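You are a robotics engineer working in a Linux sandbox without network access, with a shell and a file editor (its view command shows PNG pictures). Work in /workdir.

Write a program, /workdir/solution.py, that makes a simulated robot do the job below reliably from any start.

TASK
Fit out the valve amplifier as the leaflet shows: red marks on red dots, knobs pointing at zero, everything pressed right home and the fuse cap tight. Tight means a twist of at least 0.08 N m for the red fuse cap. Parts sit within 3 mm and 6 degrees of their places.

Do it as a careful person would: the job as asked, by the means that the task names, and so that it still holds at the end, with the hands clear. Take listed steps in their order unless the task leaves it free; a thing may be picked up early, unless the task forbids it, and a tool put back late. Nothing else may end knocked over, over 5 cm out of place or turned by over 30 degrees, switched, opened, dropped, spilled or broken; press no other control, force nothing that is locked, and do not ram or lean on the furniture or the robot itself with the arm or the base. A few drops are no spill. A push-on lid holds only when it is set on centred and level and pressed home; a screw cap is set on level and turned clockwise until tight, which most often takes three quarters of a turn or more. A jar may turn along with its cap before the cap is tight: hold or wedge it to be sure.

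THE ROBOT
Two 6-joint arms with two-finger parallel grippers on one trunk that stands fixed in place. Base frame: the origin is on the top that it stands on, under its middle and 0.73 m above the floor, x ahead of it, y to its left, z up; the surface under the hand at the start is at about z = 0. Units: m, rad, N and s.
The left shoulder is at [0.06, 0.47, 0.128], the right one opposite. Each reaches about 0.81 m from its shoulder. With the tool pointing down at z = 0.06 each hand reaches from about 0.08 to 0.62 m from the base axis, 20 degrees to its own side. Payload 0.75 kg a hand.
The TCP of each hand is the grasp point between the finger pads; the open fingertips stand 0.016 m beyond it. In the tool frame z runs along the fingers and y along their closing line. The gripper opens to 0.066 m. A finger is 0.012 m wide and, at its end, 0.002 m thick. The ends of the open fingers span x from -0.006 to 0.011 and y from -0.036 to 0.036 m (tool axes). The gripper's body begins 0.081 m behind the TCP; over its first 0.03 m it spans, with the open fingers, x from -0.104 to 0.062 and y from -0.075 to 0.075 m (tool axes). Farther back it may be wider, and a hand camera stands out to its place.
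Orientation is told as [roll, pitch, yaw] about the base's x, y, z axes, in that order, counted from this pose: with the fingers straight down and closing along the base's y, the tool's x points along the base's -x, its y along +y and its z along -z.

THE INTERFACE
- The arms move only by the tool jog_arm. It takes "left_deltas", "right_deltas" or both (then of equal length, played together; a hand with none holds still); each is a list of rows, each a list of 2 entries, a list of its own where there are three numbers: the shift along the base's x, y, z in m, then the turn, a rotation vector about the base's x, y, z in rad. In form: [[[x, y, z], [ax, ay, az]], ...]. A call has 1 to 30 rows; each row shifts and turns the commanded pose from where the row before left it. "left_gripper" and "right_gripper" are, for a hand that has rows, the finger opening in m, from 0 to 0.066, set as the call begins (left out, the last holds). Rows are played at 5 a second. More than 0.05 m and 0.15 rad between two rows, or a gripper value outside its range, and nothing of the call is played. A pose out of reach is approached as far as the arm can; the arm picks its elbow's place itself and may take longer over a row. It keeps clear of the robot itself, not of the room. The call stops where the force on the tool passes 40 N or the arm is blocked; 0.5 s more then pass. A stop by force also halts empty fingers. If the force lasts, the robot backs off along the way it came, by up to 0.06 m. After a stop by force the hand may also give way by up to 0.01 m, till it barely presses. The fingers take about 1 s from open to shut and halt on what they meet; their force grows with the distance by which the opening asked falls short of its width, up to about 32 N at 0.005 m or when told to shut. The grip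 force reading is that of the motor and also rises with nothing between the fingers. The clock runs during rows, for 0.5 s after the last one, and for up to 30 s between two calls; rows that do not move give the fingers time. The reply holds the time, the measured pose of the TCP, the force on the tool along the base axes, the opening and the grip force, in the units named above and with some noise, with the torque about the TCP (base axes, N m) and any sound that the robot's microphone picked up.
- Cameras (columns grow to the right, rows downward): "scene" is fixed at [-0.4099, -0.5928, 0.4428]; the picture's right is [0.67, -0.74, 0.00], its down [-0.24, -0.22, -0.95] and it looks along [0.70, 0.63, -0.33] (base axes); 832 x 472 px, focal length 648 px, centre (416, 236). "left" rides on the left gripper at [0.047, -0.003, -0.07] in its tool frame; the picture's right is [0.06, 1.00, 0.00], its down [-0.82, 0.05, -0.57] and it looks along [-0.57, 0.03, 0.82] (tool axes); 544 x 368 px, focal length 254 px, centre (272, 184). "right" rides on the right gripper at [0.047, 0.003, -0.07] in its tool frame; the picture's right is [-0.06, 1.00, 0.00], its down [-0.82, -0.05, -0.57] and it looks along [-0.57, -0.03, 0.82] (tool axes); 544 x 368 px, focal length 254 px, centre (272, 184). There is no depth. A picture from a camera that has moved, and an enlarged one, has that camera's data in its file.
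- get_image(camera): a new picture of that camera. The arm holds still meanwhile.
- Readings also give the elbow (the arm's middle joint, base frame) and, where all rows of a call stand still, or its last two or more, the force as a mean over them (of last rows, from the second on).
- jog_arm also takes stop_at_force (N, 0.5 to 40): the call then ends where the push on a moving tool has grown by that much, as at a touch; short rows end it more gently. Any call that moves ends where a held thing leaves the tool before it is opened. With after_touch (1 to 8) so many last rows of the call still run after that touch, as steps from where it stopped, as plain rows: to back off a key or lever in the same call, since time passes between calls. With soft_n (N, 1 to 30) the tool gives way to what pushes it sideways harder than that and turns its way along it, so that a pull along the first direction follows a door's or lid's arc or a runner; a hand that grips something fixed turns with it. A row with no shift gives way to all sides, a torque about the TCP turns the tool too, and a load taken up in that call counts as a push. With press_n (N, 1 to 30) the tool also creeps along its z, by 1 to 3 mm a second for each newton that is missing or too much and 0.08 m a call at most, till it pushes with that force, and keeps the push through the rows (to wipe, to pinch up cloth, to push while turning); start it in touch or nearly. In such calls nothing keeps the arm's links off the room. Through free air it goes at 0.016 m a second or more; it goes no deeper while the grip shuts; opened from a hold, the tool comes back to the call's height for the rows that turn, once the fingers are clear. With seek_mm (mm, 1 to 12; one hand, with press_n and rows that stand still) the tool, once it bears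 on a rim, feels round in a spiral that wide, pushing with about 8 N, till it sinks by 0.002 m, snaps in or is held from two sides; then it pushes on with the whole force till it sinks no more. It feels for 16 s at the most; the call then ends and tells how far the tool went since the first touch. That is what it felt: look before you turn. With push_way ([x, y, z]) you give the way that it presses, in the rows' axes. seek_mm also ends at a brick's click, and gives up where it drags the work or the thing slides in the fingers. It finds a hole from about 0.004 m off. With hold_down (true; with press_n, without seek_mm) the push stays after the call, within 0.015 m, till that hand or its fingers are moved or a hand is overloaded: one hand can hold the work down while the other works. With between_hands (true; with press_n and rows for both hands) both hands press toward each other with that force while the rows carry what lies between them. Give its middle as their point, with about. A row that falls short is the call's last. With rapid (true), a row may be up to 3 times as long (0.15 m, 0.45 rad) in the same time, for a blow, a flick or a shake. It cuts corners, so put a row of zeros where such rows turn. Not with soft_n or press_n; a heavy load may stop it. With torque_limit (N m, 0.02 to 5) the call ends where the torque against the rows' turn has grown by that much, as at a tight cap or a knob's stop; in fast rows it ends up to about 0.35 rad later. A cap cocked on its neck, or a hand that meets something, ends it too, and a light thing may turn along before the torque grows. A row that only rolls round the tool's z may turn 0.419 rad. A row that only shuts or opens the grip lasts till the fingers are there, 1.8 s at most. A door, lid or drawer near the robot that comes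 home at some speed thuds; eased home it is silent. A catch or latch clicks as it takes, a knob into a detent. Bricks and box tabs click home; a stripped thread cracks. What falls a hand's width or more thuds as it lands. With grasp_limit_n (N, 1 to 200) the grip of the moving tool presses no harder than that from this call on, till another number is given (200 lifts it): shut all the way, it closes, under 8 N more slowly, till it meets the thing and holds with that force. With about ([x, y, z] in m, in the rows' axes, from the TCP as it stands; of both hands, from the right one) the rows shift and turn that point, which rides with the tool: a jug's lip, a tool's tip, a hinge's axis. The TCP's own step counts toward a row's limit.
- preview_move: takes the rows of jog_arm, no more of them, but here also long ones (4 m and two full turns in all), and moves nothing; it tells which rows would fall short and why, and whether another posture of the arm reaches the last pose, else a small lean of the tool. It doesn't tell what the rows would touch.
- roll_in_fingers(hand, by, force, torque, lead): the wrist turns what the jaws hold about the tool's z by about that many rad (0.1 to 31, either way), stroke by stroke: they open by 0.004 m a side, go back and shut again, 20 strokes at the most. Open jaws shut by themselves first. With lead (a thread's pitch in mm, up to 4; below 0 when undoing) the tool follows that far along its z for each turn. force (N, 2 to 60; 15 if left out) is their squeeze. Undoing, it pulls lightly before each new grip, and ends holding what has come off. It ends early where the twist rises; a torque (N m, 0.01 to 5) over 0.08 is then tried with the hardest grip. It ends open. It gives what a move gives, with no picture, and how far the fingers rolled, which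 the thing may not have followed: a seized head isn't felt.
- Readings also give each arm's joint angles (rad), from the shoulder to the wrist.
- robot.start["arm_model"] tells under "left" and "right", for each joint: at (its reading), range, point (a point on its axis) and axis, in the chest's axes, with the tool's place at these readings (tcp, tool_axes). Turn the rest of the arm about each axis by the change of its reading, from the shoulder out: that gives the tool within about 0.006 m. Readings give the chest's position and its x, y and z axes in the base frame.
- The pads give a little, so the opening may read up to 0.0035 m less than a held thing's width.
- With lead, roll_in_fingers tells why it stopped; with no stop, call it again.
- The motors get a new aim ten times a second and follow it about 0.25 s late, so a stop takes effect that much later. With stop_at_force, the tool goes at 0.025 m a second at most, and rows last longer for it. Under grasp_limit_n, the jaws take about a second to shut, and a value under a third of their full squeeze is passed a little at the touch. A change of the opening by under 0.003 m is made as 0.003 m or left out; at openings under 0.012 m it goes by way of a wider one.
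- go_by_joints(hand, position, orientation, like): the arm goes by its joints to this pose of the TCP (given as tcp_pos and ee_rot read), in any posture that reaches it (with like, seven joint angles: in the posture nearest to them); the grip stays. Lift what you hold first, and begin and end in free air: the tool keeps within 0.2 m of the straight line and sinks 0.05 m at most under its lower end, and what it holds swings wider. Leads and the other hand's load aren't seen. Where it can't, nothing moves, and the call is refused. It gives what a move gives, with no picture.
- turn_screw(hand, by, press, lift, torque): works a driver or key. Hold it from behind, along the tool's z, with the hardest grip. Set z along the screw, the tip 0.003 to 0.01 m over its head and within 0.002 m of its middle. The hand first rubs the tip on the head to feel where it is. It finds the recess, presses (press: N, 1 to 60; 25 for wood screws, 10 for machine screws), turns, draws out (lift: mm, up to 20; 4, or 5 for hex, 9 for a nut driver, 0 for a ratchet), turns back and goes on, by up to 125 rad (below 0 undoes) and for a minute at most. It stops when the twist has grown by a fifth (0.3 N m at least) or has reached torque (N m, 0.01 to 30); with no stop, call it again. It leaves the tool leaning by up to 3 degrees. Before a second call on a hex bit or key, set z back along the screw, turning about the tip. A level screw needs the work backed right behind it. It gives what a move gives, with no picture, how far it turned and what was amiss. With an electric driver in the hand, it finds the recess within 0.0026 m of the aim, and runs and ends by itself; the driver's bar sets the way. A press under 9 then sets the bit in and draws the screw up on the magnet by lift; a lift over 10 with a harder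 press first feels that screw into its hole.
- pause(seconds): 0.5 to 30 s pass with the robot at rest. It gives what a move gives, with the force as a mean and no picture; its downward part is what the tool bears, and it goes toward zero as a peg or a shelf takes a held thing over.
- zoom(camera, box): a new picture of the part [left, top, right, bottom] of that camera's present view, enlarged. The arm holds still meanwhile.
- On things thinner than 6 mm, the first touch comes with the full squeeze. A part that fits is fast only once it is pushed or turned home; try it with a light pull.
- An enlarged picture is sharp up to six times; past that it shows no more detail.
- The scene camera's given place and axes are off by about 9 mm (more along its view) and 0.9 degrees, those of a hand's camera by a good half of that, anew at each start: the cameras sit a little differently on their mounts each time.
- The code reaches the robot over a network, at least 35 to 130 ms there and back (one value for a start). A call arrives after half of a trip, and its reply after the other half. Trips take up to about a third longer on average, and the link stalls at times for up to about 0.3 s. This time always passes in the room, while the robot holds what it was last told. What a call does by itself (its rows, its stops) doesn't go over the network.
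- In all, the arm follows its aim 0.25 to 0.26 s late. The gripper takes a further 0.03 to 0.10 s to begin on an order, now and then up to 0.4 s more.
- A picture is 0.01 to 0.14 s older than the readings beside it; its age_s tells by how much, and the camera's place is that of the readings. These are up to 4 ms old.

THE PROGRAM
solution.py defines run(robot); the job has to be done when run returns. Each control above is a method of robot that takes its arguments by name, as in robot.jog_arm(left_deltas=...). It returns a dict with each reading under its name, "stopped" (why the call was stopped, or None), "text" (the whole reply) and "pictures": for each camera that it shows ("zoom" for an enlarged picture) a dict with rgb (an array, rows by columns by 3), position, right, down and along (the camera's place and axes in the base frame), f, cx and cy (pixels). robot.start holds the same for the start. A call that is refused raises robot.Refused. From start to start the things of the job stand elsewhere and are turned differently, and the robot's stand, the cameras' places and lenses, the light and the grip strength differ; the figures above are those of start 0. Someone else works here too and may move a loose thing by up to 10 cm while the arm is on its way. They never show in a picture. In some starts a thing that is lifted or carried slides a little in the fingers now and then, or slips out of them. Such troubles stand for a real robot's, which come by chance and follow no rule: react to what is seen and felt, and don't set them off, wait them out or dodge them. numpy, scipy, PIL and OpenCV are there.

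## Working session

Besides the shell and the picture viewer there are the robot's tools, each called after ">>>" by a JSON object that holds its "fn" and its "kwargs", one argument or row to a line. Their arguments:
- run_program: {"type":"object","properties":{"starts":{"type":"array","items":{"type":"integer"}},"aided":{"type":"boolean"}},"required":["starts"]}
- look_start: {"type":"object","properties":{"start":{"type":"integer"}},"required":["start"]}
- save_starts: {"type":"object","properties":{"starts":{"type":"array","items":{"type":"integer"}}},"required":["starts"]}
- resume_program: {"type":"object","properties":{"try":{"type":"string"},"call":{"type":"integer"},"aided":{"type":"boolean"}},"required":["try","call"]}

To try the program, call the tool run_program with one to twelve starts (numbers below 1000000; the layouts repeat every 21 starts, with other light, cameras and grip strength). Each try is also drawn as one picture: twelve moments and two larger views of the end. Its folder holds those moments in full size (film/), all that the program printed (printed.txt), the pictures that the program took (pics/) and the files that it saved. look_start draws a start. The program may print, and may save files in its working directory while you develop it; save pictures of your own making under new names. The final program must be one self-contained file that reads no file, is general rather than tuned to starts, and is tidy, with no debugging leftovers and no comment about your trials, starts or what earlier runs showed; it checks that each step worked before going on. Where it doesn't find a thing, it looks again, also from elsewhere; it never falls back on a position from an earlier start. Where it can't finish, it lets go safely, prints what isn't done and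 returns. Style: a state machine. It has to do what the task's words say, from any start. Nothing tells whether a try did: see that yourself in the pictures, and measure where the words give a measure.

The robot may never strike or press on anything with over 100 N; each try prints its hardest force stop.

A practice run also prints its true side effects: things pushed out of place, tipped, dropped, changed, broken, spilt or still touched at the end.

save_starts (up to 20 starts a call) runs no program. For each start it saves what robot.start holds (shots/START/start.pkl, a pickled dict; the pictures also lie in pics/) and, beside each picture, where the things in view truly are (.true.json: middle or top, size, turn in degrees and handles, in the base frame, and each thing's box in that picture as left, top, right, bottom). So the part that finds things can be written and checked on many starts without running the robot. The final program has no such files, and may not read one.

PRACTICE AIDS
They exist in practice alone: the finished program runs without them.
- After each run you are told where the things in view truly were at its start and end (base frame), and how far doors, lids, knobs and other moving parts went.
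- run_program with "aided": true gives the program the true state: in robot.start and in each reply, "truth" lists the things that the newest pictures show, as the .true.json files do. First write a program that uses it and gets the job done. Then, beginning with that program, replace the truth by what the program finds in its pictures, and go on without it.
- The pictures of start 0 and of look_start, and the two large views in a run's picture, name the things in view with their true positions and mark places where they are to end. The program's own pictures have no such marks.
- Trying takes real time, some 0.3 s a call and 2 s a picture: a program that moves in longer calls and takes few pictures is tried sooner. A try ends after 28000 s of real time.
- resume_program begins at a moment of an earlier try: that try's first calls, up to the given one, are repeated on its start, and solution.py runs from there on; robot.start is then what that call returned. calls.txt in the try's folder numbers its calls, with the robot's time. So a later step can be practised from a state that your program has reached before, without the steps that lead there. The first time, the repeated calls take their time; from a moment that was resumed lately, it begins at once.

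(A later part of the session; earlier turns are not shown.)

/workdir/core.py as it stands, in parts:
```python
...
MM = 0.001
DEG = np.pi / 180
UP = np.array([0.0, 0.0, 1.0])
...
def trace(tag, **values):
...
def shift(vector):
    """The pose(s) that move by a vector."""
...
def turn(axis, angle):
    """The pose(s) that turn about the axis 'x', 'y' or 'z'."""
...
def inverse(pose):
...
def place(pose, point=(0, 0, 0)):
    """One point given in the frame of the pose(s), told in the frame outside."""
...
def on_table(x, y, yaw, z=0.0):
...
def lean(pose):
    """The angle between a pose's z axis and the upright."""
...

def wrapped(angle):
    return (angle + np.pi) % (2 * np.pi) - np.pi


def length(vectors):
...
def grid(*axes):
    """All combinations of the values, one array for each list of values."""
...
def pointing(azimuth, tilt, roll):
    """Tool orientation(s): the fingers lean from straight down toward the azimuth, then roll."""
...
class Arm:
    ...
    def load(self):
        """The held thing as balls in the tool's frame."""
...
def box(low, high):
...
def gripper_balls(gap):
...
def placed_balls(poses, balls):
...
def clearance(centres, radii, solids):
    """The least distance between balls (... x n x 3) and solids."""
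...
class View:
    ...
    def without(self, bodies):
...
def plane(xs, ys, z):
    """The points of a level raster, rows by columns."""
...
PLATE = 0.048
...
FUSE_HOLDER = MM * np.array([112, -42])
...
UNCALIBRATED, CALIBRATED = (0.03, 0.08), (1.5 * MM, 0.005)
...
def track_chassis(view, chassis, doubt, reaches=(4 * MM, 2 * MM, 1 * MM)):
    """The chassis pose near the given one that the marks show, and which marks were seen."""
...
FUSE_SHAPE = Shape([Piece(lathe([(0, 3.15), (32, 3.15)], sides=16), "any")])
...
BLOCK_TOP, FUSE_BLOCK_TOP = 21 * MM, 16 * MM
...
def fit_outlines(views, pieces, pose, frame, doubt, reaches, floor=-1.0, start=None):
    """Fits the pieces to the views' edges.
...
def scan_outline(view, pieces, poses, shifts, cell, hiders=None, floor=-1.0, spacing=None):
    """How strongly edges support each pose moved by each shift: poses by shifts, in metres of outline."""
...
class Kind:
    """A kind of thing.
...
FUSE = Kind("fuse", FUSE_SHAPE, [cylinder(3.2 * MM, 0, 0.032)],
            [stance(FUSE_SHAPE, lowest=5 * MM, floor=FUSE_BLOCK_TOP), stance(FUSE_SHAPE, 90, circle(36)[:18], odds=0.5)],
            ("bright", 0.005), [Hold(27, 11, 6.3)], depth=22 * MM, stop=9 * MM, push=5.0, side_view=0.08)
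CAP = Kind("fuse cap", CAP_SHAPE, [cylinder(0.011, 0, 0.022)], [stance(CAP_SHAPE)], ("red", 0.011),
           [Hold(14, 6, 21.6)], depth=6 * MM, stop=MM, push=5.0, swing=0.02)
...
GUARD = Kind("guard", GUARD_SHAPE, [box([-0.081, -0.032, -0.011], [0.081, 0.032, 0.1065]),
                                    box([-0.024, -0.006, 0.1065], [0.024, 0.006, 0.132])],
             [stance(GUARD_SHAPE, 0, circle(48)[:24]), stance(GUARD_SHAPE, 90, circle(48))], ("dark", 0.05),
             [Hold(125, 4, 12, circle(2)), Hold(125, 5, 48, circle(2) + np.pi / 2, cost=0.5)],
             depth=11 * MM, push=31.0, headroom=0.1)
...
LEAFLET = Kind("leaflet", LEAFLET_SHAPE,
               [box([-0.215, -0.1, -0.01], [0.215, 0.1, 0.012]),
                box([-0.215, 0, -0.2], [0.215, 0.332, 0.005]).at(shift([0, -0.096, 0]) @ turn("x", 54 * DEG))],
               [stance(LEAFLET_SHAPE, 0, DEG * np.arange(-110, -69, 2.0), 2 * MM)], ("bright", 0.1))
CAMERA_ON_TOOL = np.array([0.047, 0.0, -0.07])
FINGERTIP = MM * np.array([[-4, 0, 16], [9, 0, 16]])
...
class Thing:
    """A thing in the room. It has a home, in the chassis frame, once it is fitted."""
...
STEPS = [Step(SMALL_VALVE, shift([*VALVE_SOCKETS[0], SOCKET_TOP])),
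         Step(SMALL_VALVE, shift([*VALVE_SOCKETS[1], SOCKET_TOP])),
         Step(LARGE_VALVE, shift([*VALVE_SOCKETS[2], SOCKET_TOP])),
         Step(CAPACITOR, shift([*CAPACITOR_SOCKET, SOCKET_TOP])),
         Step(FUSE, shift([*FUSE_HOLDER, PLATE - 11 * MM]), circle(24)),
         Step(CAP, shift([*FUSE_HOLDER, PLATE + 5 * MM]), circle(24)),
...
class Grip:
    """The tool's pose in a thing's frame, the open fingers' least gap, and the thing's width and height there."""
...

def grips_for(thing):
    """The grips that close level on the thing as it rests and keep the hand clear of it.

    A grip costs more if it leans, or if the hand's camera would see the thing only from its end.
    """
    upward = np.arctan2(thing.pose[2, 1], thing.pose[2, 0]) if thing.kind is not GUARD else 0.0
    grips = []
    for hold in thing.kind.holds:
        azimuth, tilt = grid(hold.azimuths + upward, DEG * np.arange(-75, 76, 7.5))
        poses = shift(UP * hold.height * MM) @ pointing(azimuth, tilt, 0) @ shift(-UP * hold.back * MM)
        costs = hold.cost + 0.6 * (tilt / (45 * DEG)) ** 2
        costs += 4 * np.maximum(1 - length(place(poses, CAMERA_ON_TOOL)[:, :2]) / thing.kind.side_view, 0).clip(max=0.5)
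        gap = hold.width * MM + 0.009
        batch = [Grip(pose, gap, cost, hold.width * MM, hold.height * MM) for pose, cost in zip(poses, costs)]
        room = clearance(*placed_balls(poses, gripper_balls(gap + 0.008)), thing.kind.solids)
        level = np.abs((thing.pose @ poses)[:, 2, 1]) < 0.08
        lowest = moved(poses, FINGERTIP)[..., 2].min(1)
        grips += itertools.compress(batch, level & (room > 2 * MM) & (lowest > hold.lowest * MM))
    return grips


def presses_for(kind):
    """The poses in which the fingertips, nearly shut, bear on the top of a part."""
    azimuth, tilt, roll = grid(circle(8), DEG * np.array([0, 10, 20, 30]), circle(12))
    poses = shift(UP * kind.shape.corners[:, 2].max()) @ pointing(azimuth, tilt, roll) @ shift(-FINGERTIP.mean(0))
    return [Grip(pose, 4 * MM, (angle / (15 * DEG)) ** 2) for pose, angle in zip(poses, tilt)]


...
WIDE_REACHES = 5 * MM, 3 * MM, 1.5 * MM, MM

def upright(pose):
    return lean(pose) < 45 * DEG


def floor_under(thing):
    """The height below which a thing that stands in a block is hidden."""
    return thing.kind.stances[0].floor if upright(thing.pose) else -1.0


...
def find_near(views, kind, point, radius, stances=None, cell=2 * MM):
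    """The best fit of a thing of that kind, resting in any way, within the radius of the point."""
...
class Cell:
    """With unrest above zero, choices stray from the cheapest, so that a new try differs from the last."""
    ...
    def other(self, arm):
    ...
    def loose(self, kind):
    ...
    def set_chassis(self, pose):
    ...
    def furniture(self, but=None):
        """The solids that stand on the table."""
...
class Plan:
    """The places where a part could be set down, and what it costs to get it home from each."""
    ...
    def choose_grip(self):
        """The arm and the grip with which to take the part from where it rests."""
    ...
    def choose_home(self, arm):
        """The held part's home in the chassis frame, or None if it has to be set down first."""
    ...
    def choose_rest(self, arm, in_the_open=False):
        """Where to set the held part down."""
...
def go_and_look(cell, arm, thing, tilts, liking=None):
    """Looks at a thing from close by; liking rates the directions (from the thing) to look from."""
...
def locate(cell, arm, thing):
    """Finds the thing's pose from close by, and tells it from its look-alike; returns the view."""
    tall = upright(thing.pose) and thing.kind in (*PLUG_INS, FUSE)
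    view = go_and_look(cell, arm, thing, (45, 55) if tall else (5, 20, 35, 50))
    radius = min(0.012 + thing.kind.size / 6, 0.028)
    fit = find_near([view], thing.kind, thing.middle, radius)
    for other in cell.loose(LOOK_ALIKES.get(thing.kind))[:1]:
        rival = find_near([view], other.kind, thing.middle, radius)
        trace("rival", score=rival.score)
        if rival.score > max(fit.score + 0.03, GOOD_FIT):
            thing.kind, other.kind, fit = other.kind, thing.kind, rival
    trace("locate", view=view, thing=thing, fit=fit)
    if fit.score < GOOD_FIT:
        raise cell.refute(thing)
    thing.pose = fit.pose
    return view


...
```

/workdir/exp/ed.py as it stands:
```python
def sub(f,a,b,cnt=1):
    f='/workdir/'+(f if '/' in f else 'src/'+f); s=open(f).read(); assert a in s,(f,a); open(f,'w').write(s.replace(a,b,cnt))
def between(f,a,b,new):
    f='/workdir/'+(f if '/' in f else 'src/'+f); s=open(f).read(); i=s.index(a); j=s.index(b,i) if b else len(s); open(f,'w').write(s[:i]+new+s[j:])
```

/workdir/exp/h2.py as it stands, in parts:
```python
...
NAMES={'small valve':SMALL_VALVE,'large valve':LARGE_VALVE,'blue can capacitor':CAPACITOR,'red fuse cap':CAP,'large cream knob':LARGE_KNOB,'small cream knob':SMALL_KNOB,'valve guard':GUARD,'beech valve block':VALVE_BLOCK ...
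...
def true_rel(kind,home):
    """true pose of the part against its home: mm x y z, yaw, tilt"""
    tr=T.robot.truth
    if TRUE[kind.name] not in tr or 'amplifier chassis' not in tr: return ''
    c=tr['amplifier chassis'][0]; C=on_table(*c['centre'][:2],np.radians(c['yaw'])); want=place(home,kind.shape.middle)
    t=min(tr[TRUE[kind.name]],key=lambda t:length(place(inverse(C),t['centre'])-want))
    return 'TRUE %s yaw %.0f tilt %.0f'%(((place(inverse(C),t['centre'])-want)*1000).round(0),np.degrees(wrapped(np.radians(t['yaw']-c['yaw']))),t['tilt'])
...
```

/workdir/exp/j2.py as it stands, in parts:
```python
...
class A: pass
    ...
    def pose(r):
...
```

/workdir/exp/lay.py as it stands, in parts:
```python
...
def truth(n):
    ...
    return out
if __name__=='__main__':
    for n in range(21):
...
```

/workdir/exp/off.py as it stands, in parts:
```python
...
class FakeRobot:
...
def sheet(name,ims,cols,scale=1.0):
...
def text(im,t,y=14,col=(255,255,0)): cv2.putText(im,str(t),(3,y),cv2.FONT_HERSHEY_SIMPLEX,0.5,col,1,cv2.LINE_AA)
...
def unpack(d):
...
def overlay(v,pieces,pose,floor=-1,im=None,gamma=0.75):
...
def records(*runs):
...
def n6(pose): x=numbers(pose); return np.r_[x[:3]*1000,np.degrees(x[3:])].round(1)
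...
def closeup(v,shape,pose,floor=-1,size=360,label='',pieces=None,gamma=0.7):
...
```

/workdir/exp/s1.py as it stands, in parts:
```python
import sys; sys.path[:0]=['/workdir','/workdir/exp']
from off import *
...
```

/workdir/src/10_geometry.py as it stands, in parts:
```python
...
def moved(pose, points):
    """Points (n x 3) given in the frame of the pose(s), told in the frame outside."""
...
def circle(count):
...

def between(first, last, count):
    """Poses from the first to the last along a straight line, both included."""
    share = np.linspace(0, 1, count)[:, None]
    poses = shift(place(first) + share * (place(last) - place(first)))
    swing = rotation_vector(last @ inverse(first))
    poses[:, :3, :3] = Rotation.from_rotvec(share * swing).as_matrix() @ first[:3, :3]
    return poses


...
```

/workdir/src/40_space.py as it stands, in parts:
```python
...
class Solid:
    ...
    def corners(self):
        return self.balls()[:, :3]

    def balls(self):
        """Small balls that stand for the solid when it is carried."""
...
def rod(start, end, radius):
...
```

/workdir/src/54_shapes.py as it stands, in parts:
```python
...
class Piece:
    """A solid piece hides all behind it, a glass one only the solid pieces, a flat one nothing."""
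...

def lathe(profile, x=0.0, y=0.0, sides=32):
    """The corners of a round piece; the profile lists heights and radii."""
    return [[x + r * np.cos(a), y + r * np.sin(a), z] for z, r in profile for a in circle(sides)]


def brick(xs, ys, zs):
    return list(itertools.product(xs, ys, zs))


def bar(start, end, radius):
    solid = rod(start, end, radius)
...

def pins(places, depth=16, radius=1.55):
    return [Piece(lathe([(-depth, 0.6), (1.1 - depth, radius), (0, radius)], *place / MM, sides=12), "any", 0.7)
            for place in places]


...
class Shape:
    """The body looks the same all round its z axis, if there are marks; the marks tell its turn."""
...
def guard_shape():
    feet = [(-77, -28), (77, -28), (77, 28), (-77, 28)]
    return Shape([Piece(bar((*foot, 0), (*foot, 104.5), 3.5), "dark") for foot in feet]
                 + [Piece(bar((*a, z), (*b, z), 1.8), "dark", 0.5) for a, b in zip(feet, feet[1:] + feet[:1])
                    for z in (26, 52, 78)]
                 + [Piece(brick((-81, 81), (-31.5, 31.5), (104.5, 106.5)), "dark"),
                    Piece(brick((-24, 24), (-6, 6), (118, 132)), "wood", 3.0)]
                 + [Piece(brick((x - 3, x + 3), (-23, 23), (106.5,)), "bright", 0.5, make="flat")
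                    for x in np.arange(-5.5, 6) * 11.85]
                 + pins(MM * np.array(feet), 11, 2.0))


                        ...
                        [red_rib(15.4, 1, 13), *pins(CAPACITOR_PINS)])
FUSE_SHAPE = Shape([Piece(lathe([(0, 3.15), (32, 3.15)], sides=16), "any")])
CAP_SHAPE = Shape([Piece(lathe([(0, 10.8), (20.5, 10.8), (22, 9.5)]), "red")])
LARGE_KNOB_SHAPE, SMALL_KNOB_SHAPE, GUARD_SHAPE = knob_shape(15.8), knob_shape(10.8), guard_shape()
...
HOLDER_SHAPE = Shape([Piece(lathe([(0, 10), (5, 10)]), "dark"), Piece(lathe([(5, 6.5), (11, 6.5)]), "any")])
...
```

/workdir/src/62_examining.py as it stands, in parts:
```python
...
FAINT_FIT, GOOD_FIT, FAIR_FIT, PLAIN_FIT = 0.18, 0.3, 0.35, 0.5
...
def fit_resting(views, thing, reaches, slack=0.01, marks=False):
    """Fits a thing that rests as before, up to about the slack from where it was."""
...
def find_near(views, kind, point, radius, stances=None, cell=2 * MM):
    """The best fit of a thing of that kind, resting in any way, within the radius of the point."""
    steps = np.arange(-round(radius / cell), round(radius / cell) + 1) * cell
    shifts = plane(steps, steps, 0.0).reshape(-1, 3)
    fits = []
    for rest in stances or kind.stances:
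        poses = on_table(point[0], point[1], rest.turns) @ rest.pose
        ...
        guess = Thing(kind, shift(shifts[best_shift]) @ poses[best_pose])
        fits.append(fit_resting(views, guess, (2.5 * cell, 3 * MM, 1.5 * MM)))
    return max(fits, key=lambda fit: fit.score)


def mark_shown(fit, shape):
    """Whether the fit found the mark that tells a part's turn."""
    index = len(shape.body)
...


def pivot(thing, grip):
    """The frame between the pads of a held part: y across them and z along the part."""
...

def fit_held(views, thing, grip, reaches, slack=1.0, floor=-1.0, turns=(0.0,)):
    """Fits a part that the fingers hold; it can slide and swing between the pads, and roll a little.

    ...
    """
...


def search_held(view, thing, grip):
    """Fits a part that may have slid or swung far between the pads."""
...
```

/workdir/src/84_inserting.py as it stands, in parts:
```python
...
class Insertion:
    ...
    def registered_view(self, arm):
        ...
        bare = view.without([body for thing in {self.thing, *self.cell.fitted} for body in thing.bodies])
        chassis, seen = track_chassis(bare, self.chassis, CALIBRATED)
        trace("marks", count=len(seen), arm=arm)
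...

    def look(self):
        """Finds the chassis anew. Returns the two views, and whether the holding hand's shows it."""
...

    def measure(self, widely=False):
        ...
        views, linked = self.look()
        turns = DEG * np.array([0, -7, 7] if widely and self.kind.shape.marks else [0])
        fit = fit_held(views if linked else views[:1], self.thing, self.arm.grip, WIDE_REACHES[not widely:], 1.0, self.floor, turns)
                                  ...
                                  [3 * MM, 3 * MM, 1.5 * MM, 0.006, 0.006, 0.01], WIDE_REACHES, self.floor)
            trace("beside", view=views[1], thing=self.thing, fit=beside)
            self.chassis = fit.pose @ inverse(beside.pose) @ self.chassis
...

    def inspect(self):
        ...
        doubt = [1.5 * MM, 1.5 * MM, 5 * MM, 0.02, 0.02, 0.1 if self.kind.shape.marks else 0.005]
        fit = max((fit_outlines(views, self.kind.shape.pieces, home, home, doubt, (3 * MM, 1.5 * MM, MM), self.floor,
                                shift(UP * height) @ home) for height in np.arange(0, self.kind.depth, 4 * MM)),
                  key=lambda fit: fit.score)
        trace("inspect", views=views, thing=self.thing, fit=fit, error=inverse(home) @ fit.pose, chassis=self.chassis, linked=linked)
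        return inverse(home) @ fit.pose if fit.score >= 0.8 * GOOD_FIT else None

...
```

```bash
cd /workdir; cp -r src bak/src_0200; cat > /tmp/e1.py <<'E'
import sys; sys.path.insert(0,'/workdir/exp')
from ed import *
sub('40_space.py','''        return self.balls()[:, :3]
''','''        x, y, z = self.half
        return moved(self.pose, lathe([(-z, x), (z, x)], sides=12) if self.round else brick((-x, x), (-y, y), (-z, z)))
''')
between('54_shapes.py','def lathe(','def pins(','')
sub('54_shapes.py','Piece(bar((*foot, 0), (*foot, 104.5), 3.5), "dark")','Piece(rod((*foot, 0), (*foot, 104.5), 3.5).corners, "dark")')
sub('54_shapes.py','Piece(bar((*a, z), (*b, z), 1.8), "dark", 0.5)','Piece(rod((*a, z), (*b, z), 1.8).corners, "dark", 0.5)')
sub('10_geometry.py','def between(','''def lathe(profile, x=0.0, y=0.0, sides=32):
    """The corners of a round body; the profile lists heights and radii."""
    return [[x + r * np.cos(a), y + r * np.sin(a), z] for z, r in profile for a in circle(sides)]


def brick(xs, ys, zs):
    return list(itertools.product(xs, ys, zs))


def between(''')
sub('54_shapes.py','FUSE_SHAPE = Shape([Piece(lathe([(0, 3.15), (32, 3.15)], sides=16), "any")])',
'''FUSE_SHAPE = Shape([Piece(lathe([(bottom, 3.15), (top, 3.15)], sides=16), look)
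                    for bottom, top, look in ((0, 6, "any"), (6, 26, "bright"), (26, 32, "any"))])''')
sub('62_examining.py','''        fits.append(fit_resting(views, guess, (2.5 * cell, 3 * MM, 1.5 * MM)))
    return max(fits, key=lambda fit: fit.score)''','''        fits.append((fit_resting(views, guess, (2.5 * cell, 3 * MM, 1.5 * MM)), rest.odds))
    return max(fits, key=lambda entry: entry[0].score * entry[1])[0]''')
E
python3 /tmp/e1.py; python3 build.py; grep -n "fuse\|holder" runs/027_start27/log.txt | head -40 | cut -c1-220; ls runs | tail -12
```

```text
2711 lines
1:[0|0] == CALIBRATE fuse cpu 0
6:[78|155] == SURVEY fuse cpu 34
10:   identify ['fuse block'] [[0.67, 0.11]]
12:   identify ['fuse cap'] [[0.84]]
15:   identify ['fuse'] [[0.76]]
16:[118|198] survey 1 12 leaflet 1; guard 2; valve block 5; fuse block 2; capacitor 2; fuse cap 2; large knob 4; small knob 3; small valve 3; small valve 2; large valve 2; fuse 2 clutter 12
17:[118|198] == CHOOSE fuse cpu 54
18:[118|198] == LOCATE fuse cpu 54
19:[121|219] locate [13] fuse 0.68 d [ 0.5  0.6 -0.1 -0.   0.   0. ] 
20:[121|219] == TAKE fuse cpu 54
22:[126|229] last look [14] fuse 0.60 d [-0.7  2.3 -0.7  0.   0.1 -0. ] 
24:[132|238] held [15] fuse 0.58 d [ 1.5 -1.8  0.8 -0.5 -0.   0.1]  (slid 0.60 kept 0.58)
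25:[132|238] == CARRY fuse cpu 55
27:[135|241] held [16] fuse 0.75 d [-0.1  0.  -0.   0.1  0.1  0. ]  (slid 0.75 kept 0.75)
28:[139|245] holder [17] holder 0.79 d [-0.3  0.3 -0.5 -0.  -0.  -0. ] 
29:[142|247] holder [18] holder 0.75 d [-0.2  0.1 -0.4 -0.  -0.  -0. ] 
30:[142|247] beside [19] fuse 0.74 d [ 2.2 -1.  -1.1 -0.2  0.2  0. ] 
31:[142|247] measure [20, 21] fuse 0.64 d [-0.6 -0.8 -0.9 -0.1  0.1  0. ]  marks [0, 34] ERR [ 0.6  1.4 48.6  0.1  0.3 -0.1] TRUE [-1. -1. 51.] yaw 73 tilt 1
32:[143|249] == ALIGN fuse cpu 56
33:[150|260] holder [22] holder 0.70 d [-0.1  0.2 -0.3 -0.  -0.  -0. ] 
34:[150|260] beside [23] fuse 0.48 d [-0.2 -0.6 -3.2 -0.7  0.4  0. ] 
35:[150|260] measure [24, 25] fuse 0.48 d [-0.8 -1.3 -1.3 -0.8  0.4  0. ]  marks [0, 33] ERR [-3.4 -0.1 26.5 -0.7  0.4 -0.1] TRUE [ 1. -1. 32.] yaw 73 tilt 1
36:[157|270] holder [26] holder 0.73 d [-0.2  0.2 -0.4 -0.  -0.  -0. ] 
37:[157|270] beside [27] fuse 0.45 d [-0.6  0.8 -2.9 -0.4  0.1  0. ] 
38:[157|270] measure [28, 29] fuse 0.45 d [-0.2 -0.5 -0.6 -0.4  0.1 -0. ]  marks [0, 32] ERR [-1.3 -0.3 25.7 -0.4  0.2 -0.3] TRUE [-1.  1. 32.] yaw 73 tilt 2
40:[164|280] == RECOVER fuse cpu 56
41:[165|283] == FIND_CHASSIS fuse cpu 56
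43:[171|292] == CHOOSE fuse cpu 57
44:[171|292] == CARRY fuse cpu 57
46:[176|302] held [30] fuse 0.76 d [ 0.1  0.1  0.   0.1  0.1 -0.1]  (slid 0.77 kept 0.76)
47:[180|305] holder [31] holder 0.85 d [-0.1 -0.  -0.3 -0.  -0.  -0. ] 
48:[183|307] holder [32] holder 0.81 d [-0.2 -0.1 -0.3  0.  -0.  -0. ] 
49:[183|307] beside [33] fuse 0.49 d [ 2.5  4.5  1.4  0.1 -0.2  0. ] 
50:[183|307] measure [34, 35] fuse 0.49 d [ 0.2  0.4  0.4  0.2 -0.2 -0. ]  marks [4, 36] ERR [ 3.3  5.2 47.2  0.4 -0.5  0.4] TRUE [-2. -1. 49.] yaw 105 tilt 3
51:[184|308] == ALIGN fuse cpu 57
53:[189|315] == RECOVER fuse cpu 57
54:[190|318] == FIND_CHASSIS fuse cpu 57
56:[196|327] == CHOOSE fuse cpu 57
57:[196|327] == CARRY fuse cpu 57
59:[201|337] held [36] fuse 0.75 d [ 0.1  0.1 -0.   0.  -0.  -0. ]  (slid 0.74 kept 0.75)
025_start26
026_start25
027_start27
027_start28
027_start29
027_start30
027_start31
027_start32
027_start33
027_start34
027_start35
027_start36
```

```bash
cd /workdir/exp; cat > f1.py <<'E'
from off import *
ims=[]
for d in records('027_start27','027_start29','027_start31','027_start33','027_start35'):
    if d['kind' if 'kind' in d else 'tag']=='fuse' and d['tag'] in('beside','locate') and len(ims)<24:
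        v=unpack(d['views'][0])
        if d['tag']=='beside':
            f=max((fit_outlines([v],FUSE_SHAPE.pieces,d['prior'],d['prior'],[3*MM,3*MM,3*MM,.006,.006,.01],WIDE_REACHES,PLATE+11*MM,shift(UP*h)@d['prior']) for h in (0,)),key=lambda f:f.score)
        else: f=find_near([v],FUSE,place(d['prior'],FUSE_SHAPE.middle),0.017)
        print(d['run'],d['tag'],d['n'],'%.2f -> %.2f'%(d['score'],f.score),n6(inverse(d['prior'])@d['pose'])[:3],n6(inverse(d['prior'])@f.pose)[:3],f.support.round(2))
        ims.append(closeup(v,FUSE_SHAPE,f.pose,size=230,label='%s %s %.2f'%(d['run'][-2:],d['n'],f.score)))
sheet('a.png',ims,6)
E
python3 f1.py
```

```text
027_start27 locate [13] 0.68 -> 0.31 [ 0.5  0.6 -0.1] [-1.8 -4.9  0.4] [0.   0.29 0.33]
027_start27 beside [19] 0.74 -> 0.72 [ 2.2 -1.  -1.1] [ 2.8 -1.   1.4] [0.81 0.66 0.  ]
027_start27 beside [23] 0.48 -> 0.57 [-0.2 -0.6 -3.2] [ 2.3 -0.6  2.3] [0.7  0.51 0.  ]
027_start27 beside [27] 0.45 -> 0.37 [-0.6  0.8 -2.9] [ 1.6  0.8 -1.7] [0.06 0.52 0.19]
027_start27 beside [33] 0.49 -> 0.45 [2.5 4.5 1.4] [0.7 1.5 3.4] [0.72 0.35 0.02]
027_start27 beside [39] 0.53 -> 0.49 [2.2 3.3 1.6] [1.5 1.3 2.8] [0.72 0.36 0.  ]
027_start29 locate [13] 0.48 -> 0.28 [12.5 22.4 -2.2] [  7.9 -15.6  -0.4] [0.   0.32 0.24]
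027_start29 locate [14] 0.70 -> 0.19 [-14.8   1.8  20.9] [ 2.4  1.7 22.9] [0.   0.03 0.24]
027_start29 beside [25] 0.65 -> 0.76 [-0.1 -0.5 -3.6] [ 0.  -0.   0.2] [0.7  0.81 0.  ]
027_start29 beside [37] 0.58 -> 0.74 [ 0.7  1.  -0.3] [-0.1  1.5  2.2] [0.74 0.74 0.  ]
027_start29 beside [59] 0.56 -> 0.62 [ 1.   0.7 -0.2] [0.7 0.3 0.1] [0.42 0.76 0.  ]
027_start29 beside [63] 0.64 -> 0.72 [-0.7 -1.6 -1.1] [0.5 0.5 1.5] [0.62 0.8  0.  ]
027_start29 beside [67] 0.79 -> 0.82 [2.4 1.7 0.7] [1.6 0.5 1.6] [0.91 0.75 0.  ]
027_start29 beside [71] 0.68 -> 0.67 [ 0.3 -0.9 -0.4] [-0.  -1.2 -2.3] [0.54 0.71 0.  ]
027_start29 beside [75] 0.62 -> 0.67 [ 0.2 -1.9 -1.1] [ 0.9 -0.7 -2.2] [0.53 0.74 0.  ]
027_start29 beside [80] 0.53 -> 0.47 [ 1.6 -0.3 -0.3] [ 1.4 -0.8 -1.8] [0.23 0.59 0.  ]
027_start29 beside [84] 0.67 -> 0.66 [-0.2 -2.  -2.3] [ 0.9 -1.7 -1.8] [0.48 0.75 0.  ]
027_start29 beside [88] 0.51 -> 0.51 [ 1.  -2.  -0.7] [2.6 0.3 1.3] [0.23 0.66 0.  ]
027_start29 beside [92] 0.39 -> 0.41 [ 0.2 -3.7 -1.2] [ 2.5 -0.5  0.1] [0.14 0.55 0.  ]
027_start31 locate [14] 0.66 -> 0.27 [-1.4  1.4  1.1] [ 7.8 -3.   1.8] [0.   0.18 0.35]
027_start31 beside [20] 0.71 -> 0.44 [-0.6  2.3  0.5] [-1.8  1.4  1.1] [0.89 0.14 0.  ]
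027_start31 beside [24] 0.45 -> 0.58 [-2.8 -0.1 -2.9] [-0.1  2.4  0.5] [0.74 0.47 0.  ]
027_start31 beside [30] 0.24 -> 0.49 [ 6.  -1.7  1.2] [1.4 1.9 1.6] [0.7  0.32 0.  ]
027_start33 locate [13] 0.45 -> 0.22 [ -5.9 -25.3  -1.8] [ 0.2  5.8 -0. ] [0.   0.23 0.2 ]
```

View /workdir/v/a.png

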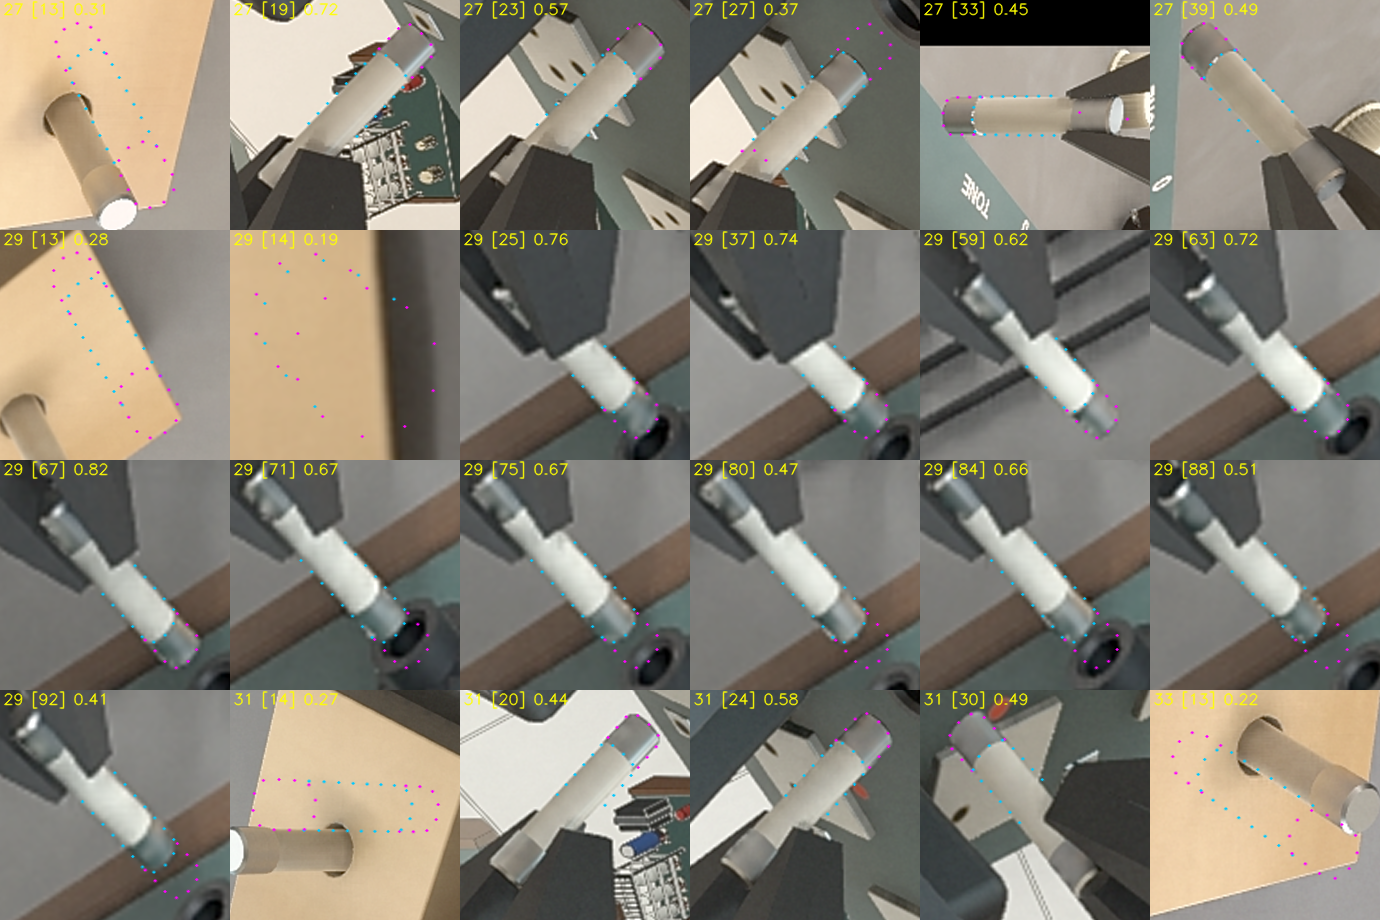

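```bash
cd /workdir; cat > /tmp/e2.py <<'E'
import sys; sys.path.insert(0,'/workdir/exp')
from ed import *
between('54_shapes.py','FUSE_SHAPE =','CAP_SHAPE =','''FUSE_SHAPE = Shape([Piece(lathe([(bottom, 3.15), (top, 3.15)], sides=16), "any")
                    for bottom, top in ((0, 6), (6, 26), (26, 32))])
''')
between('62_examining.py','def fit_held(','def search_held','''def likely_errors(kind):
    """Poses in a part's frame to begin fits from, where its edges could be taken for each other."""
    if kind is FUSE:
        return shift(np.outer([0, -5, 5], UP * MM))
    return turn("z", DEG * np.array([0, -7, 7] if kind.shape.marks else [0]))


def best_fit(fits):
    return max(fits, key=lambda fit: fit.score)


def fit_held(views, thing, grip, reaches, slack=1.0, floor=-1.0, starts=(np.eye(4),)):
    """Fits a part that the fingers hold; it can slide and swing between the pads, and roll a little."""
    roll = 0.15 if thing.kind.shape.marks else 0.015
    doubt = [4 * MM * slack, 1.5 * MM, 5 * MM * slack, 0.015, thing.kind.swing * slack, roll]
    return best_fit(fit_outlines(views, thing.kind.shape.pieces, thing.pose, pivot(thing, grip), doubt, reaches, floor,
                                 thing.pose @ start) for start in starts)


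''')
between('84_inserting.py','        chassis, seen = track_chassis(bare','    def look(self)','''        chassis, seen = track_chassis(bare, self.chassis if arm is self.arm else self.cell.chassis, CALIBRATED)
        trace("marks", count=len(seen), arm=arm)
        marked = len(seen) >= 7
        if self.kind in (FUSE, CAP):
            holder = (chassis if marked else self.chassis) @ shift([*FUSE_HOLDER, PLATE])
            fit = find_holder(bare, holder, 3 * MM if marked else 8 * MM)
            trace("holder", view=bare, fit=fit, thing=Thing(Kind("holder", HOLDER_SHAPE, [], [], ()), holder))
            if fit.score >= (FAIR_FIT if marked else PLAIN_FIT):
                return view, fit.pose @ shift([*-FUSE_HOLDER, -PLATE])
        return view, chassis if marked else None

''')
sub('62_examining.py','def mark_shown(','''def find_holder(view, expected, radius):
    """The fit of the fuse holder on the plate, within the radius of the expected pose."""
    steps = np.arange(-radius, radius + MM / 2, MM)
    shifts = plane(steps, steps, 0.0).reshape(-1, 3) @ expected[:3, :3].T
    start = shift(shifts[scan_outline(view, HOLDER_SHAPE.body, expected[None], shifts, MM).argmax()]) @ expected
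    return fit_outlines([view], HOLDER_SHAPE.body, expected, expected, [radius, radius, 0.7 * MM, 1e-4, 1e-4, 1e-4],
                        (2 * MM, 1.2 * MM), start=start)


def mark_shown(''')
between('84_inserting.py','        turns = DEG * np.array([0, -7, 7]','            trace("beside"','''        starts = likely_errors(self.kind)[:None if widely else 1]
        fit = fit_held(views if linked else views[:1], self.thing, self.arm.grip, WIDE_REACHES[not widely:],
                       floor=self.floor, starts=starts)
        if not linked:
            # The part itself links the two cameras: one sees it in the hand, the other over the chassis.
            doubt = [3 * MM, 3 * MM, 1.5 * MM, 0.006, 0.006, 0.01]
            beside = best_fit(fit_outlines(views[1:], self.kind.shape.pieces, fit.pose, fit.pose, doubt, WIDE_REACHES,
                                           self.floor, fit.pose @ start) for start in starts)
''')
between('84_inserting.py','        fit = max((fit_outlines(views, self.kind.shape.pieces, home','        trace("inspect"','''        fit = best_fit(fit_outlines(views, self.kind.shape.pieces, home, home, doubt, (3 * MM, 1.5 * MM, MM), self.floor,
                                    shift(UP * height) @ home) for height in np.arange(0, self.kind.depth, 4 * MM))
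''')
E
python3 /tmp/e2.py; python3 build.py; cd exp; cat > f2.py <<'E'
from off import *
ims=[]
for d in records('027_start27','027_start29','027_start31','027_start33','027_start35'):
    if d.get('kind')=='fuse' and d['tag']=='locate':
        v=unpack(d['views'][0]); f=find_near([v],FUSE,place(d['prior'],FUSE_SHAPE.middle),0.017); t=d['truth']['ceramic fuse'][0]['centre']
        print(d['run'],d['tag'],d['n'],'%.2f -> %.2f'%(d['score'],f.score),((place(f.pose,FUSE_SHAPE.middle)-t)*1000).round(),f.support.round(2))
    if d.get('kind')=='fuse' and d['tag']=='measure' and len(ims)<18:
        v=unpack(d['views'][0]); bare=v.without(Thing(FUSE,d['pose']).bodies); h=d['chassis']@shift([*FUSE_HOLDER,PLATE]); f=find_holder(bare,h,8*MM)
        print('  own holder',d['run'],d['n'],'%.2f'%f.score,n6(inverse(h)@f.pose)[:3],f.support.round(2))
        ims.append(closeup(v,HOLDER_SHAPE,f.pose,size=230,label='%s %s %.2f'%(d['run'][-2:],d['n'][0],f.score)))
sheet('a.png',ims,6)
E
python3 f2.py
```

```text
2727 lines
027_start27 locate [13] 0.68 -> 0.64 [ 1. -1. -0.] [0.   0.56 0.71]
  own holder 027_start27 [20, 21] 0.68 [-1.6  0.7 -2. ] [0.78 0.57]
  own holder 027_start27 [24, 25] 0.67 [-1.4 -1.7 -3. ] [0.76 0.56]
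  own holder 027_start27 [28, 29] 0.64 [-1.3 -3.  -2.8] [0.71 0.56]
  own holder 027_start27 [34, 35] 0.72 [-4.2 -2.1 -0.4] [0.82 0.6 ]
  own holder 027_start27 [40, 41] 0.72 [-3.  -0.9 -0.6] [0.82 0.6 ]
027_start29 locate [13] 0.48 -> 0.45 [-1.  0. -0.] [0.   0.34 0.54]
027_start29 locate [14] 0.70 -> 0.67 [-2. -0. -0.] [0.   0.68 0.66]
  own holder 027_start29 [22, 23] 0.74 [-0.3  0.3 -0.6] [0.8  0.67]
  own holder 027_start29 [26, 27] 0.70 [ 1.3 -1.1 -0.9] [0.75 0.63]
  own holder 027_start29 [30, 31] 0.70 [-0.3  0.3 -0.5] [0.76 0.63]
  own holder 027_start29 [34, 35] 0.71 [-0.3  0.3 -0.5] [0.78 0.62]
  own holder 027_start29 [38, 39] 0.69 [-0.4  1.5 -0.8] [0.77 0.59]
  own holder 027_start29 [45, 46] 0.72 [-0.2  0.3 -0.5] [0.79 0.63]
  own holder 027_start29 [49, 50] 0.62 [-0.2  0.3 -0.4] [0.74 0.46]
  own holder 027_start29 [53, 54] 0.67 [-0.3  0.5 -0.5] [0.73 0.51]
  own holder 027_start29 [60, 61] 0.74 [ 1.5  0.6 -0.3] [0.79 0.68]
  own holder 027_start29 [64, 65] 0.73 [-1.  -1.4 -1.2] [0.77 0.69]
  own holder 027_start29 [68, 69] 0.72 [ 1.7  0.4 -0.2] [0.78 0.65]
  own holder 027_start29 [72, 73] 0.76 [ 0.5 -0.8 -1.2] [0.76 0.77]
  own holder 027_start29 [76, 77] 0.69 [-0.2 -1.7 -1.5] [0.75 0.62]
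027_start31 locate [14] 0.66 -> 0.62 [ 1.  3. -0.] [0.   0.51 0.71]
027_start33 locate [13] 0.45 -> 0.32 [-3. -2. -0.] [0.   0.37 0.29]
027_start33 locate [14] 0.62 -> 0.61 [-8. -2. -0.] [0.   0.43 0.76]
027_start35 locate [13] 0.46 -> 0.44 [-5. -1. -0.] [0.   0.41 0.45]
027_start35 locate [14] 0.50 -> 0.47 [-5. -1. -0.] [0.   0.47 0.48]
027_start35 locate [15] 0.40 -> 0.38 [ 11.   6. -18.] [0.3  0.42 0.38]
027_start35 locate [28] 0.45 -> 0.28 [-1.  1. -0.] [0.   0.32 0.25]
027_start35 locate [29] 0.78 -> 0.62 [-5. -3.  0.] [0.   0.61 0.63]
```

View /workdir/v/a.png

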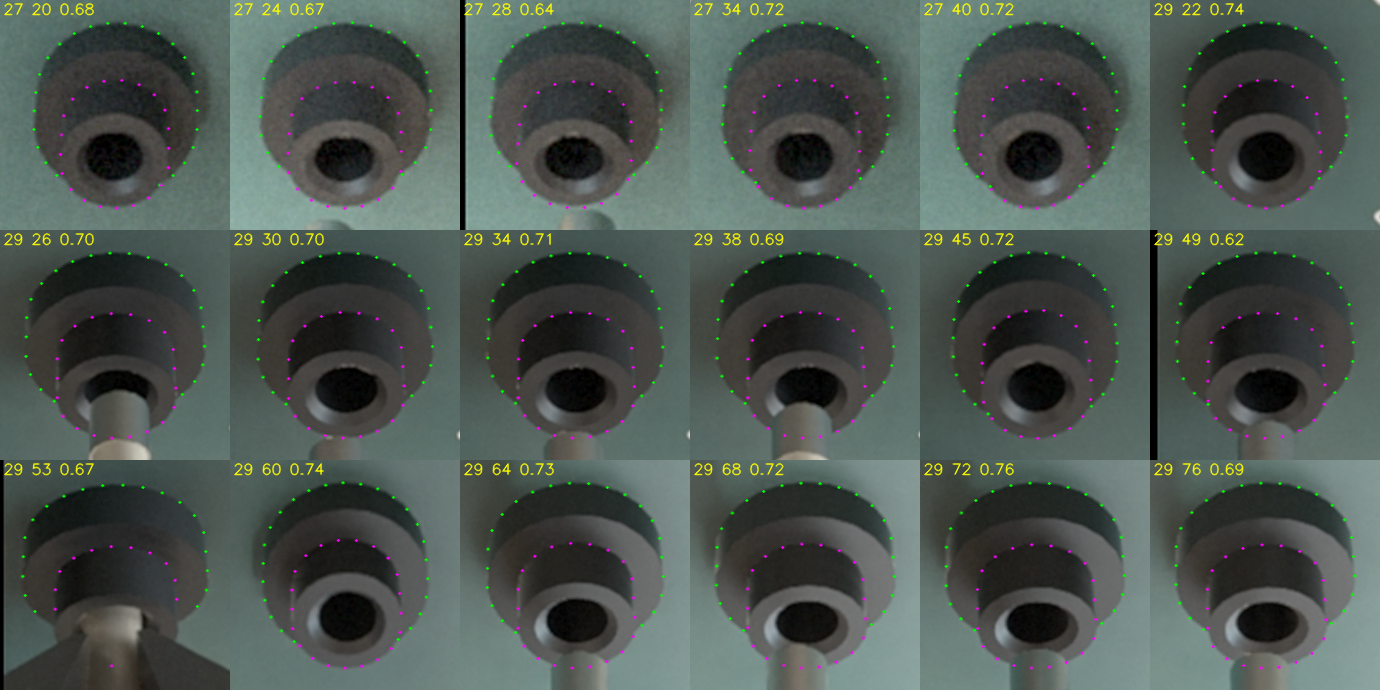

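```bash
cd /workdir/exp; cat > f3.py <<'E'
from off import *
ims=[]
for d in records('027_start27','027_start29','027_start31','027_start33','027_start35'):
    if d.get('kind')=='fuse' and d['tag']=='locate':
        v=unpack(d['views'][0]); f=find_near([v],FUSE,place(d['prior'],FUSE_SHAPE.middle),0.017,FUSE.stances[:1]); t=d['truth']['ceramic fuse'][0]['centre']
        im=overlay(v,FUSE_SHAPE.body,f.pose,FUSE_BLOCK_TOP); text(im,'%s %s %.2f'%(d['run'][-2:],d['n'],f.score)); ims.append(im)
sheet('a.png',ims,4,0.66)
E
python3 f3.py
```

```text
(no output)
```

View /workdir/v/a.png

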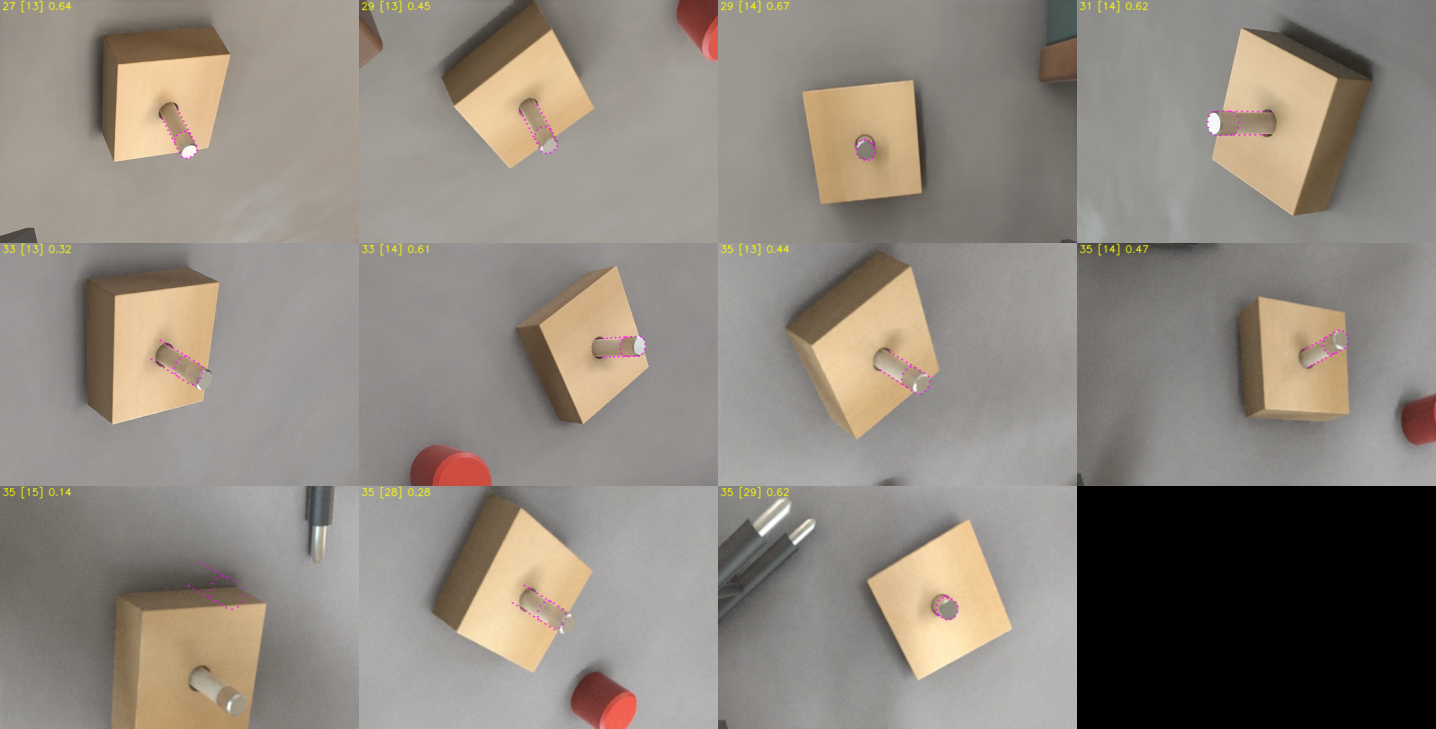

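```bash
cd /workdir; cat > /tmp/e3.py <<'E'
import sys; sys.path.insert(0,'/workdir/exp')
from ed import *
between('80_handling.py','    tall = upright(thing.pose) and','    radius = min(','''    tilts = (5, 20, 35, 50) if floor_under(thing) < 0 else (25, 35) if thing.kind is FUSE else (45, 55)
    view = go_and_look(cell, arm, thing, tilts)
''')
between('58_things.py','def grips_for(','def presses_for','''def grips_for(thing):
    """The grips that keep the hand clear of the thing and close level on it, or aslant on a round one that lies.

    A grip costs more if it leans, or if the hand's camera would see the thing only from its end.
    """
    rolls = thing.kind is not GUARD and not upright(thing.pose)
    upward = np.arctan2(thing.pose[2, 1], thing.pose[2, 0]) if rolls else 0.0
    most_tilt, most_slant = (135, 33) if rolls else (75, 5)
    grips = []
    for hold in thing.kind.holds:
        azimuth, tilt = grid(hold.azimuths + upward, DEG * np.linspace(-most_tilt, most_tilt, most_tilt * 4 // 15 + 1))
        poses = shift(UP * hold.height * MM) @ pointing(azimuth, tilt, 0) @ shift(-UP * hold.back * MM)
        slant = np.arcsin(np.abs((thing.pose @ poses)[:, 2, 1]).clip(max=1))
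        costs = hold.cost + 0.6 * (tilt / (45 * DEG)) ** 2 + slant / (15 * DEG)
        costs += 4 * np.maximum(1 - length(place(poses, CAMERA_ON_TOOL)[:, :2]) / thing.kind.side_view, 0).clip(max=0.5)
        gap = hold.width * MM + 0.009
        batch = [Grip(pose, gap, cost, hold.width * MM, hold.height * MM) for pose, cost in zip(poses, costs)]
        room = clearance(*placed_balls(poses, gripper_balls(gap + 0.008)), thing.kind.solids)
        lowest = moved(poses, FINGERTIP)[..., 2].min(1)
        grips += itertools.compress(batch, (slant < most_slant * DEG) & (room > 2 * MM) & (lowest > hold.lowest * MM))
    return grips


''')
between('62_examining.py','def upright(','def floor_under','')
sub('10_geometry.py','def wrapped(','''def upright(pose):
    return lean(pose) < 45 * DEG


def wrapped(''')
E
python3 /tmp/e3.py; python3 build.py; cd exp; cat > ps.py <<'E'
"""planner study: ps.py first last [seed]  - true places, random headings; moved=1 also shifts things by up to 10 cm"""
from lay import *
import core; core.trace=lambda *a,**k:None
from h2 import NAMES
core.trace=lambda *a,**k:None
def make_cell(n,rng,moved_=False):
    cell=Cell(FakeRobot(pickle.load(open('/workdir/shots/%d/start.pkl'%n,'rb')))); cell.clutter=[box([0.05,-0.56,0],[0.6,-0.40,0.03])][:0]
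    tr={}
    for m in (n,n+21):
        if m<40:
            for k,L in truth(m).items():
                for t in L:
                    if not any(length(np.subtract(o['centre'],t['centre']))<0.02 for o in tr.get(k,[])): tr.setdefault(k,[]).append(t)
    c=tr['amplifier chassis'][0]; cell.set_chassis(on_table(*c['centre'][:2],c['yaw']*DEG))
    items=[(NAMES[k],t) for k,L in tr.items() if k in NAMES for t in L]
    items.sort(key=lambda e:(bool(e[0].holds),e[1]['tilt']>45,e[0] is not GUARD))
    for kind,t in items:
        lying=t['tilt']>45 and kind is not LEAFLET; st=kind.stances[int(lying)]
        for tries in range(300):
            xy=np.array(t['centre'][:2])
            if moved_ and kind.holds and st.floor<0 and tries<250: a=rng.uniform(0,6.28); xy=xy+rng.uniform(0.02,0.1)*np.array([np.cos(a),np.sin(a)])
            yaw=t['yaw']*DEG
            if lying and kind is not GUARD: yaw=rng.uniform(0,6.28)
            pose=on_table(*xy,yaw)@st.pose
            if lying and kind is not GUARD: pose=pose@turn('z',rng.uniform(0,6.28))
            th=Thing(kind,pose)
            if not kind.holds or st.floor>0 or (kind is GUARD and not moved_) or clearance(*placed_balls(pose[None],kind.balls),cell.furniture())[0]>0.004: break
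        cell.things.append(th)
    return cell
def play(cell,steps=STEPS):
    out=[]
    for step in steps:
        L=cell.loose(step.kind)
        if not L: out.append('?'); continue
        th=min(L,key=lambda t:lean(t.pose)); s=''
        for leg in range(5):
            plan=Plan(cell,th,step)
            try: arm,grip=plan.choose_grip()
            except Setback as e: s+='NOGRIP(%s %s)'%(th.kind.name,(th.middle*1000).round()); break
            slant=np.degrees(np.arcsin(abs((th.pose@grip.pose)[2,1]))); s+=arm.name[0]+('/' if slant>6 else '')
            arm.held,arm.grip=th,grip; home=plan.choose_home(arm)
            if home is not None: arm.held=None; break
            try: rest=plan.choose_rest(arm)
            except Setback as e: rest=None
            arm.held=None
            if rest is None: s+='NOREST'; break
            s+='' if upright(rest) else '_'; th.pose=rest
        else: s+='LOOP'
        th.home=step.home; cell.set_chassis(cell.chassis); out.append(s)
    return out
if __name__=='__main__':
    seed=int(sys.argv[3]) if len(sys.argv)>3 else 0
    for n in range(int(sys.argv[1]),int(sys.argv[2])):
        t=time.time(); cell=make_cell(n,np.random.default_rng(n+100*seed),seed>=10); print(n,' '.join(play(cell)),'%.0fs'%(time.time()-t),flush=True)
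E
(python3 ps.py 0 11 > /tmp/a.txt 2>&1 &); python3 ps.py 11 21 > /tmp/b.txt 2>&1; sleep 20; cat /tmp/a.txt /tmp/b.txt | cut -c1-200
```

```text
2729 lines
0 ll ll l ll r r ll ll r 28s
1 l ll l ll l r l l rl 13s
2 ll l_l_rl l/l NOGRIP(capacitor [126. 342.  17.]) ? r l l r 19s
3 ll ll l l_llllLOOP ? r ll l rl 24s
4 l ll ll NOGRIP(capacitor [ 34. 187.  17.]) r r l l rl 21s
5 l l l ll ? r ll l NOGRIP(guard [ 498. -187.   32.]) 15s
6 l ll l lllllLOOP r r l r NOGRIP(guard [ 455. -263.   32.]) 16s
7 l ll ll ll r ? l l rl 26s
8 ll ll l/l l_llllLOOP r r l r rl 34s
9 l NOGRIP(small valve [269. 352.  16.]) l ll r r l r rl 13s
10 l l l l_ll r r ll l rl 24s
11 l l ll l_l_l_l_l_LOOP r rrrrrLOOP ll l r 54s
12 l l ll lNOREST ? r l r NOGRIP(guard [ 497. -279.   32.]) 7s
13 l/l ll l ll r r l l NOGRIP(guard [ 396. -254.   32.]) 22s
14 l l_ll l_ll ll ? r ll l NOGRIP(guard [ 398. -275.   32.]) 34s
15 ll l ll l_l_l_l_l_LOOP r r r r NOGRIP(guard [ 232. -325.   32.]) 33s
16 l/l ll l ll ? r ll l rl 20s
17 l ll ll lllllLOOP r r l l rl 21s
18 l ll ll l_ll ? rl l l rr 37s
19 l l/l ll r/_r_r_r_r_LOOP ? r ll r rl 31s
20 l l l ll l ll l ll r 21s
```

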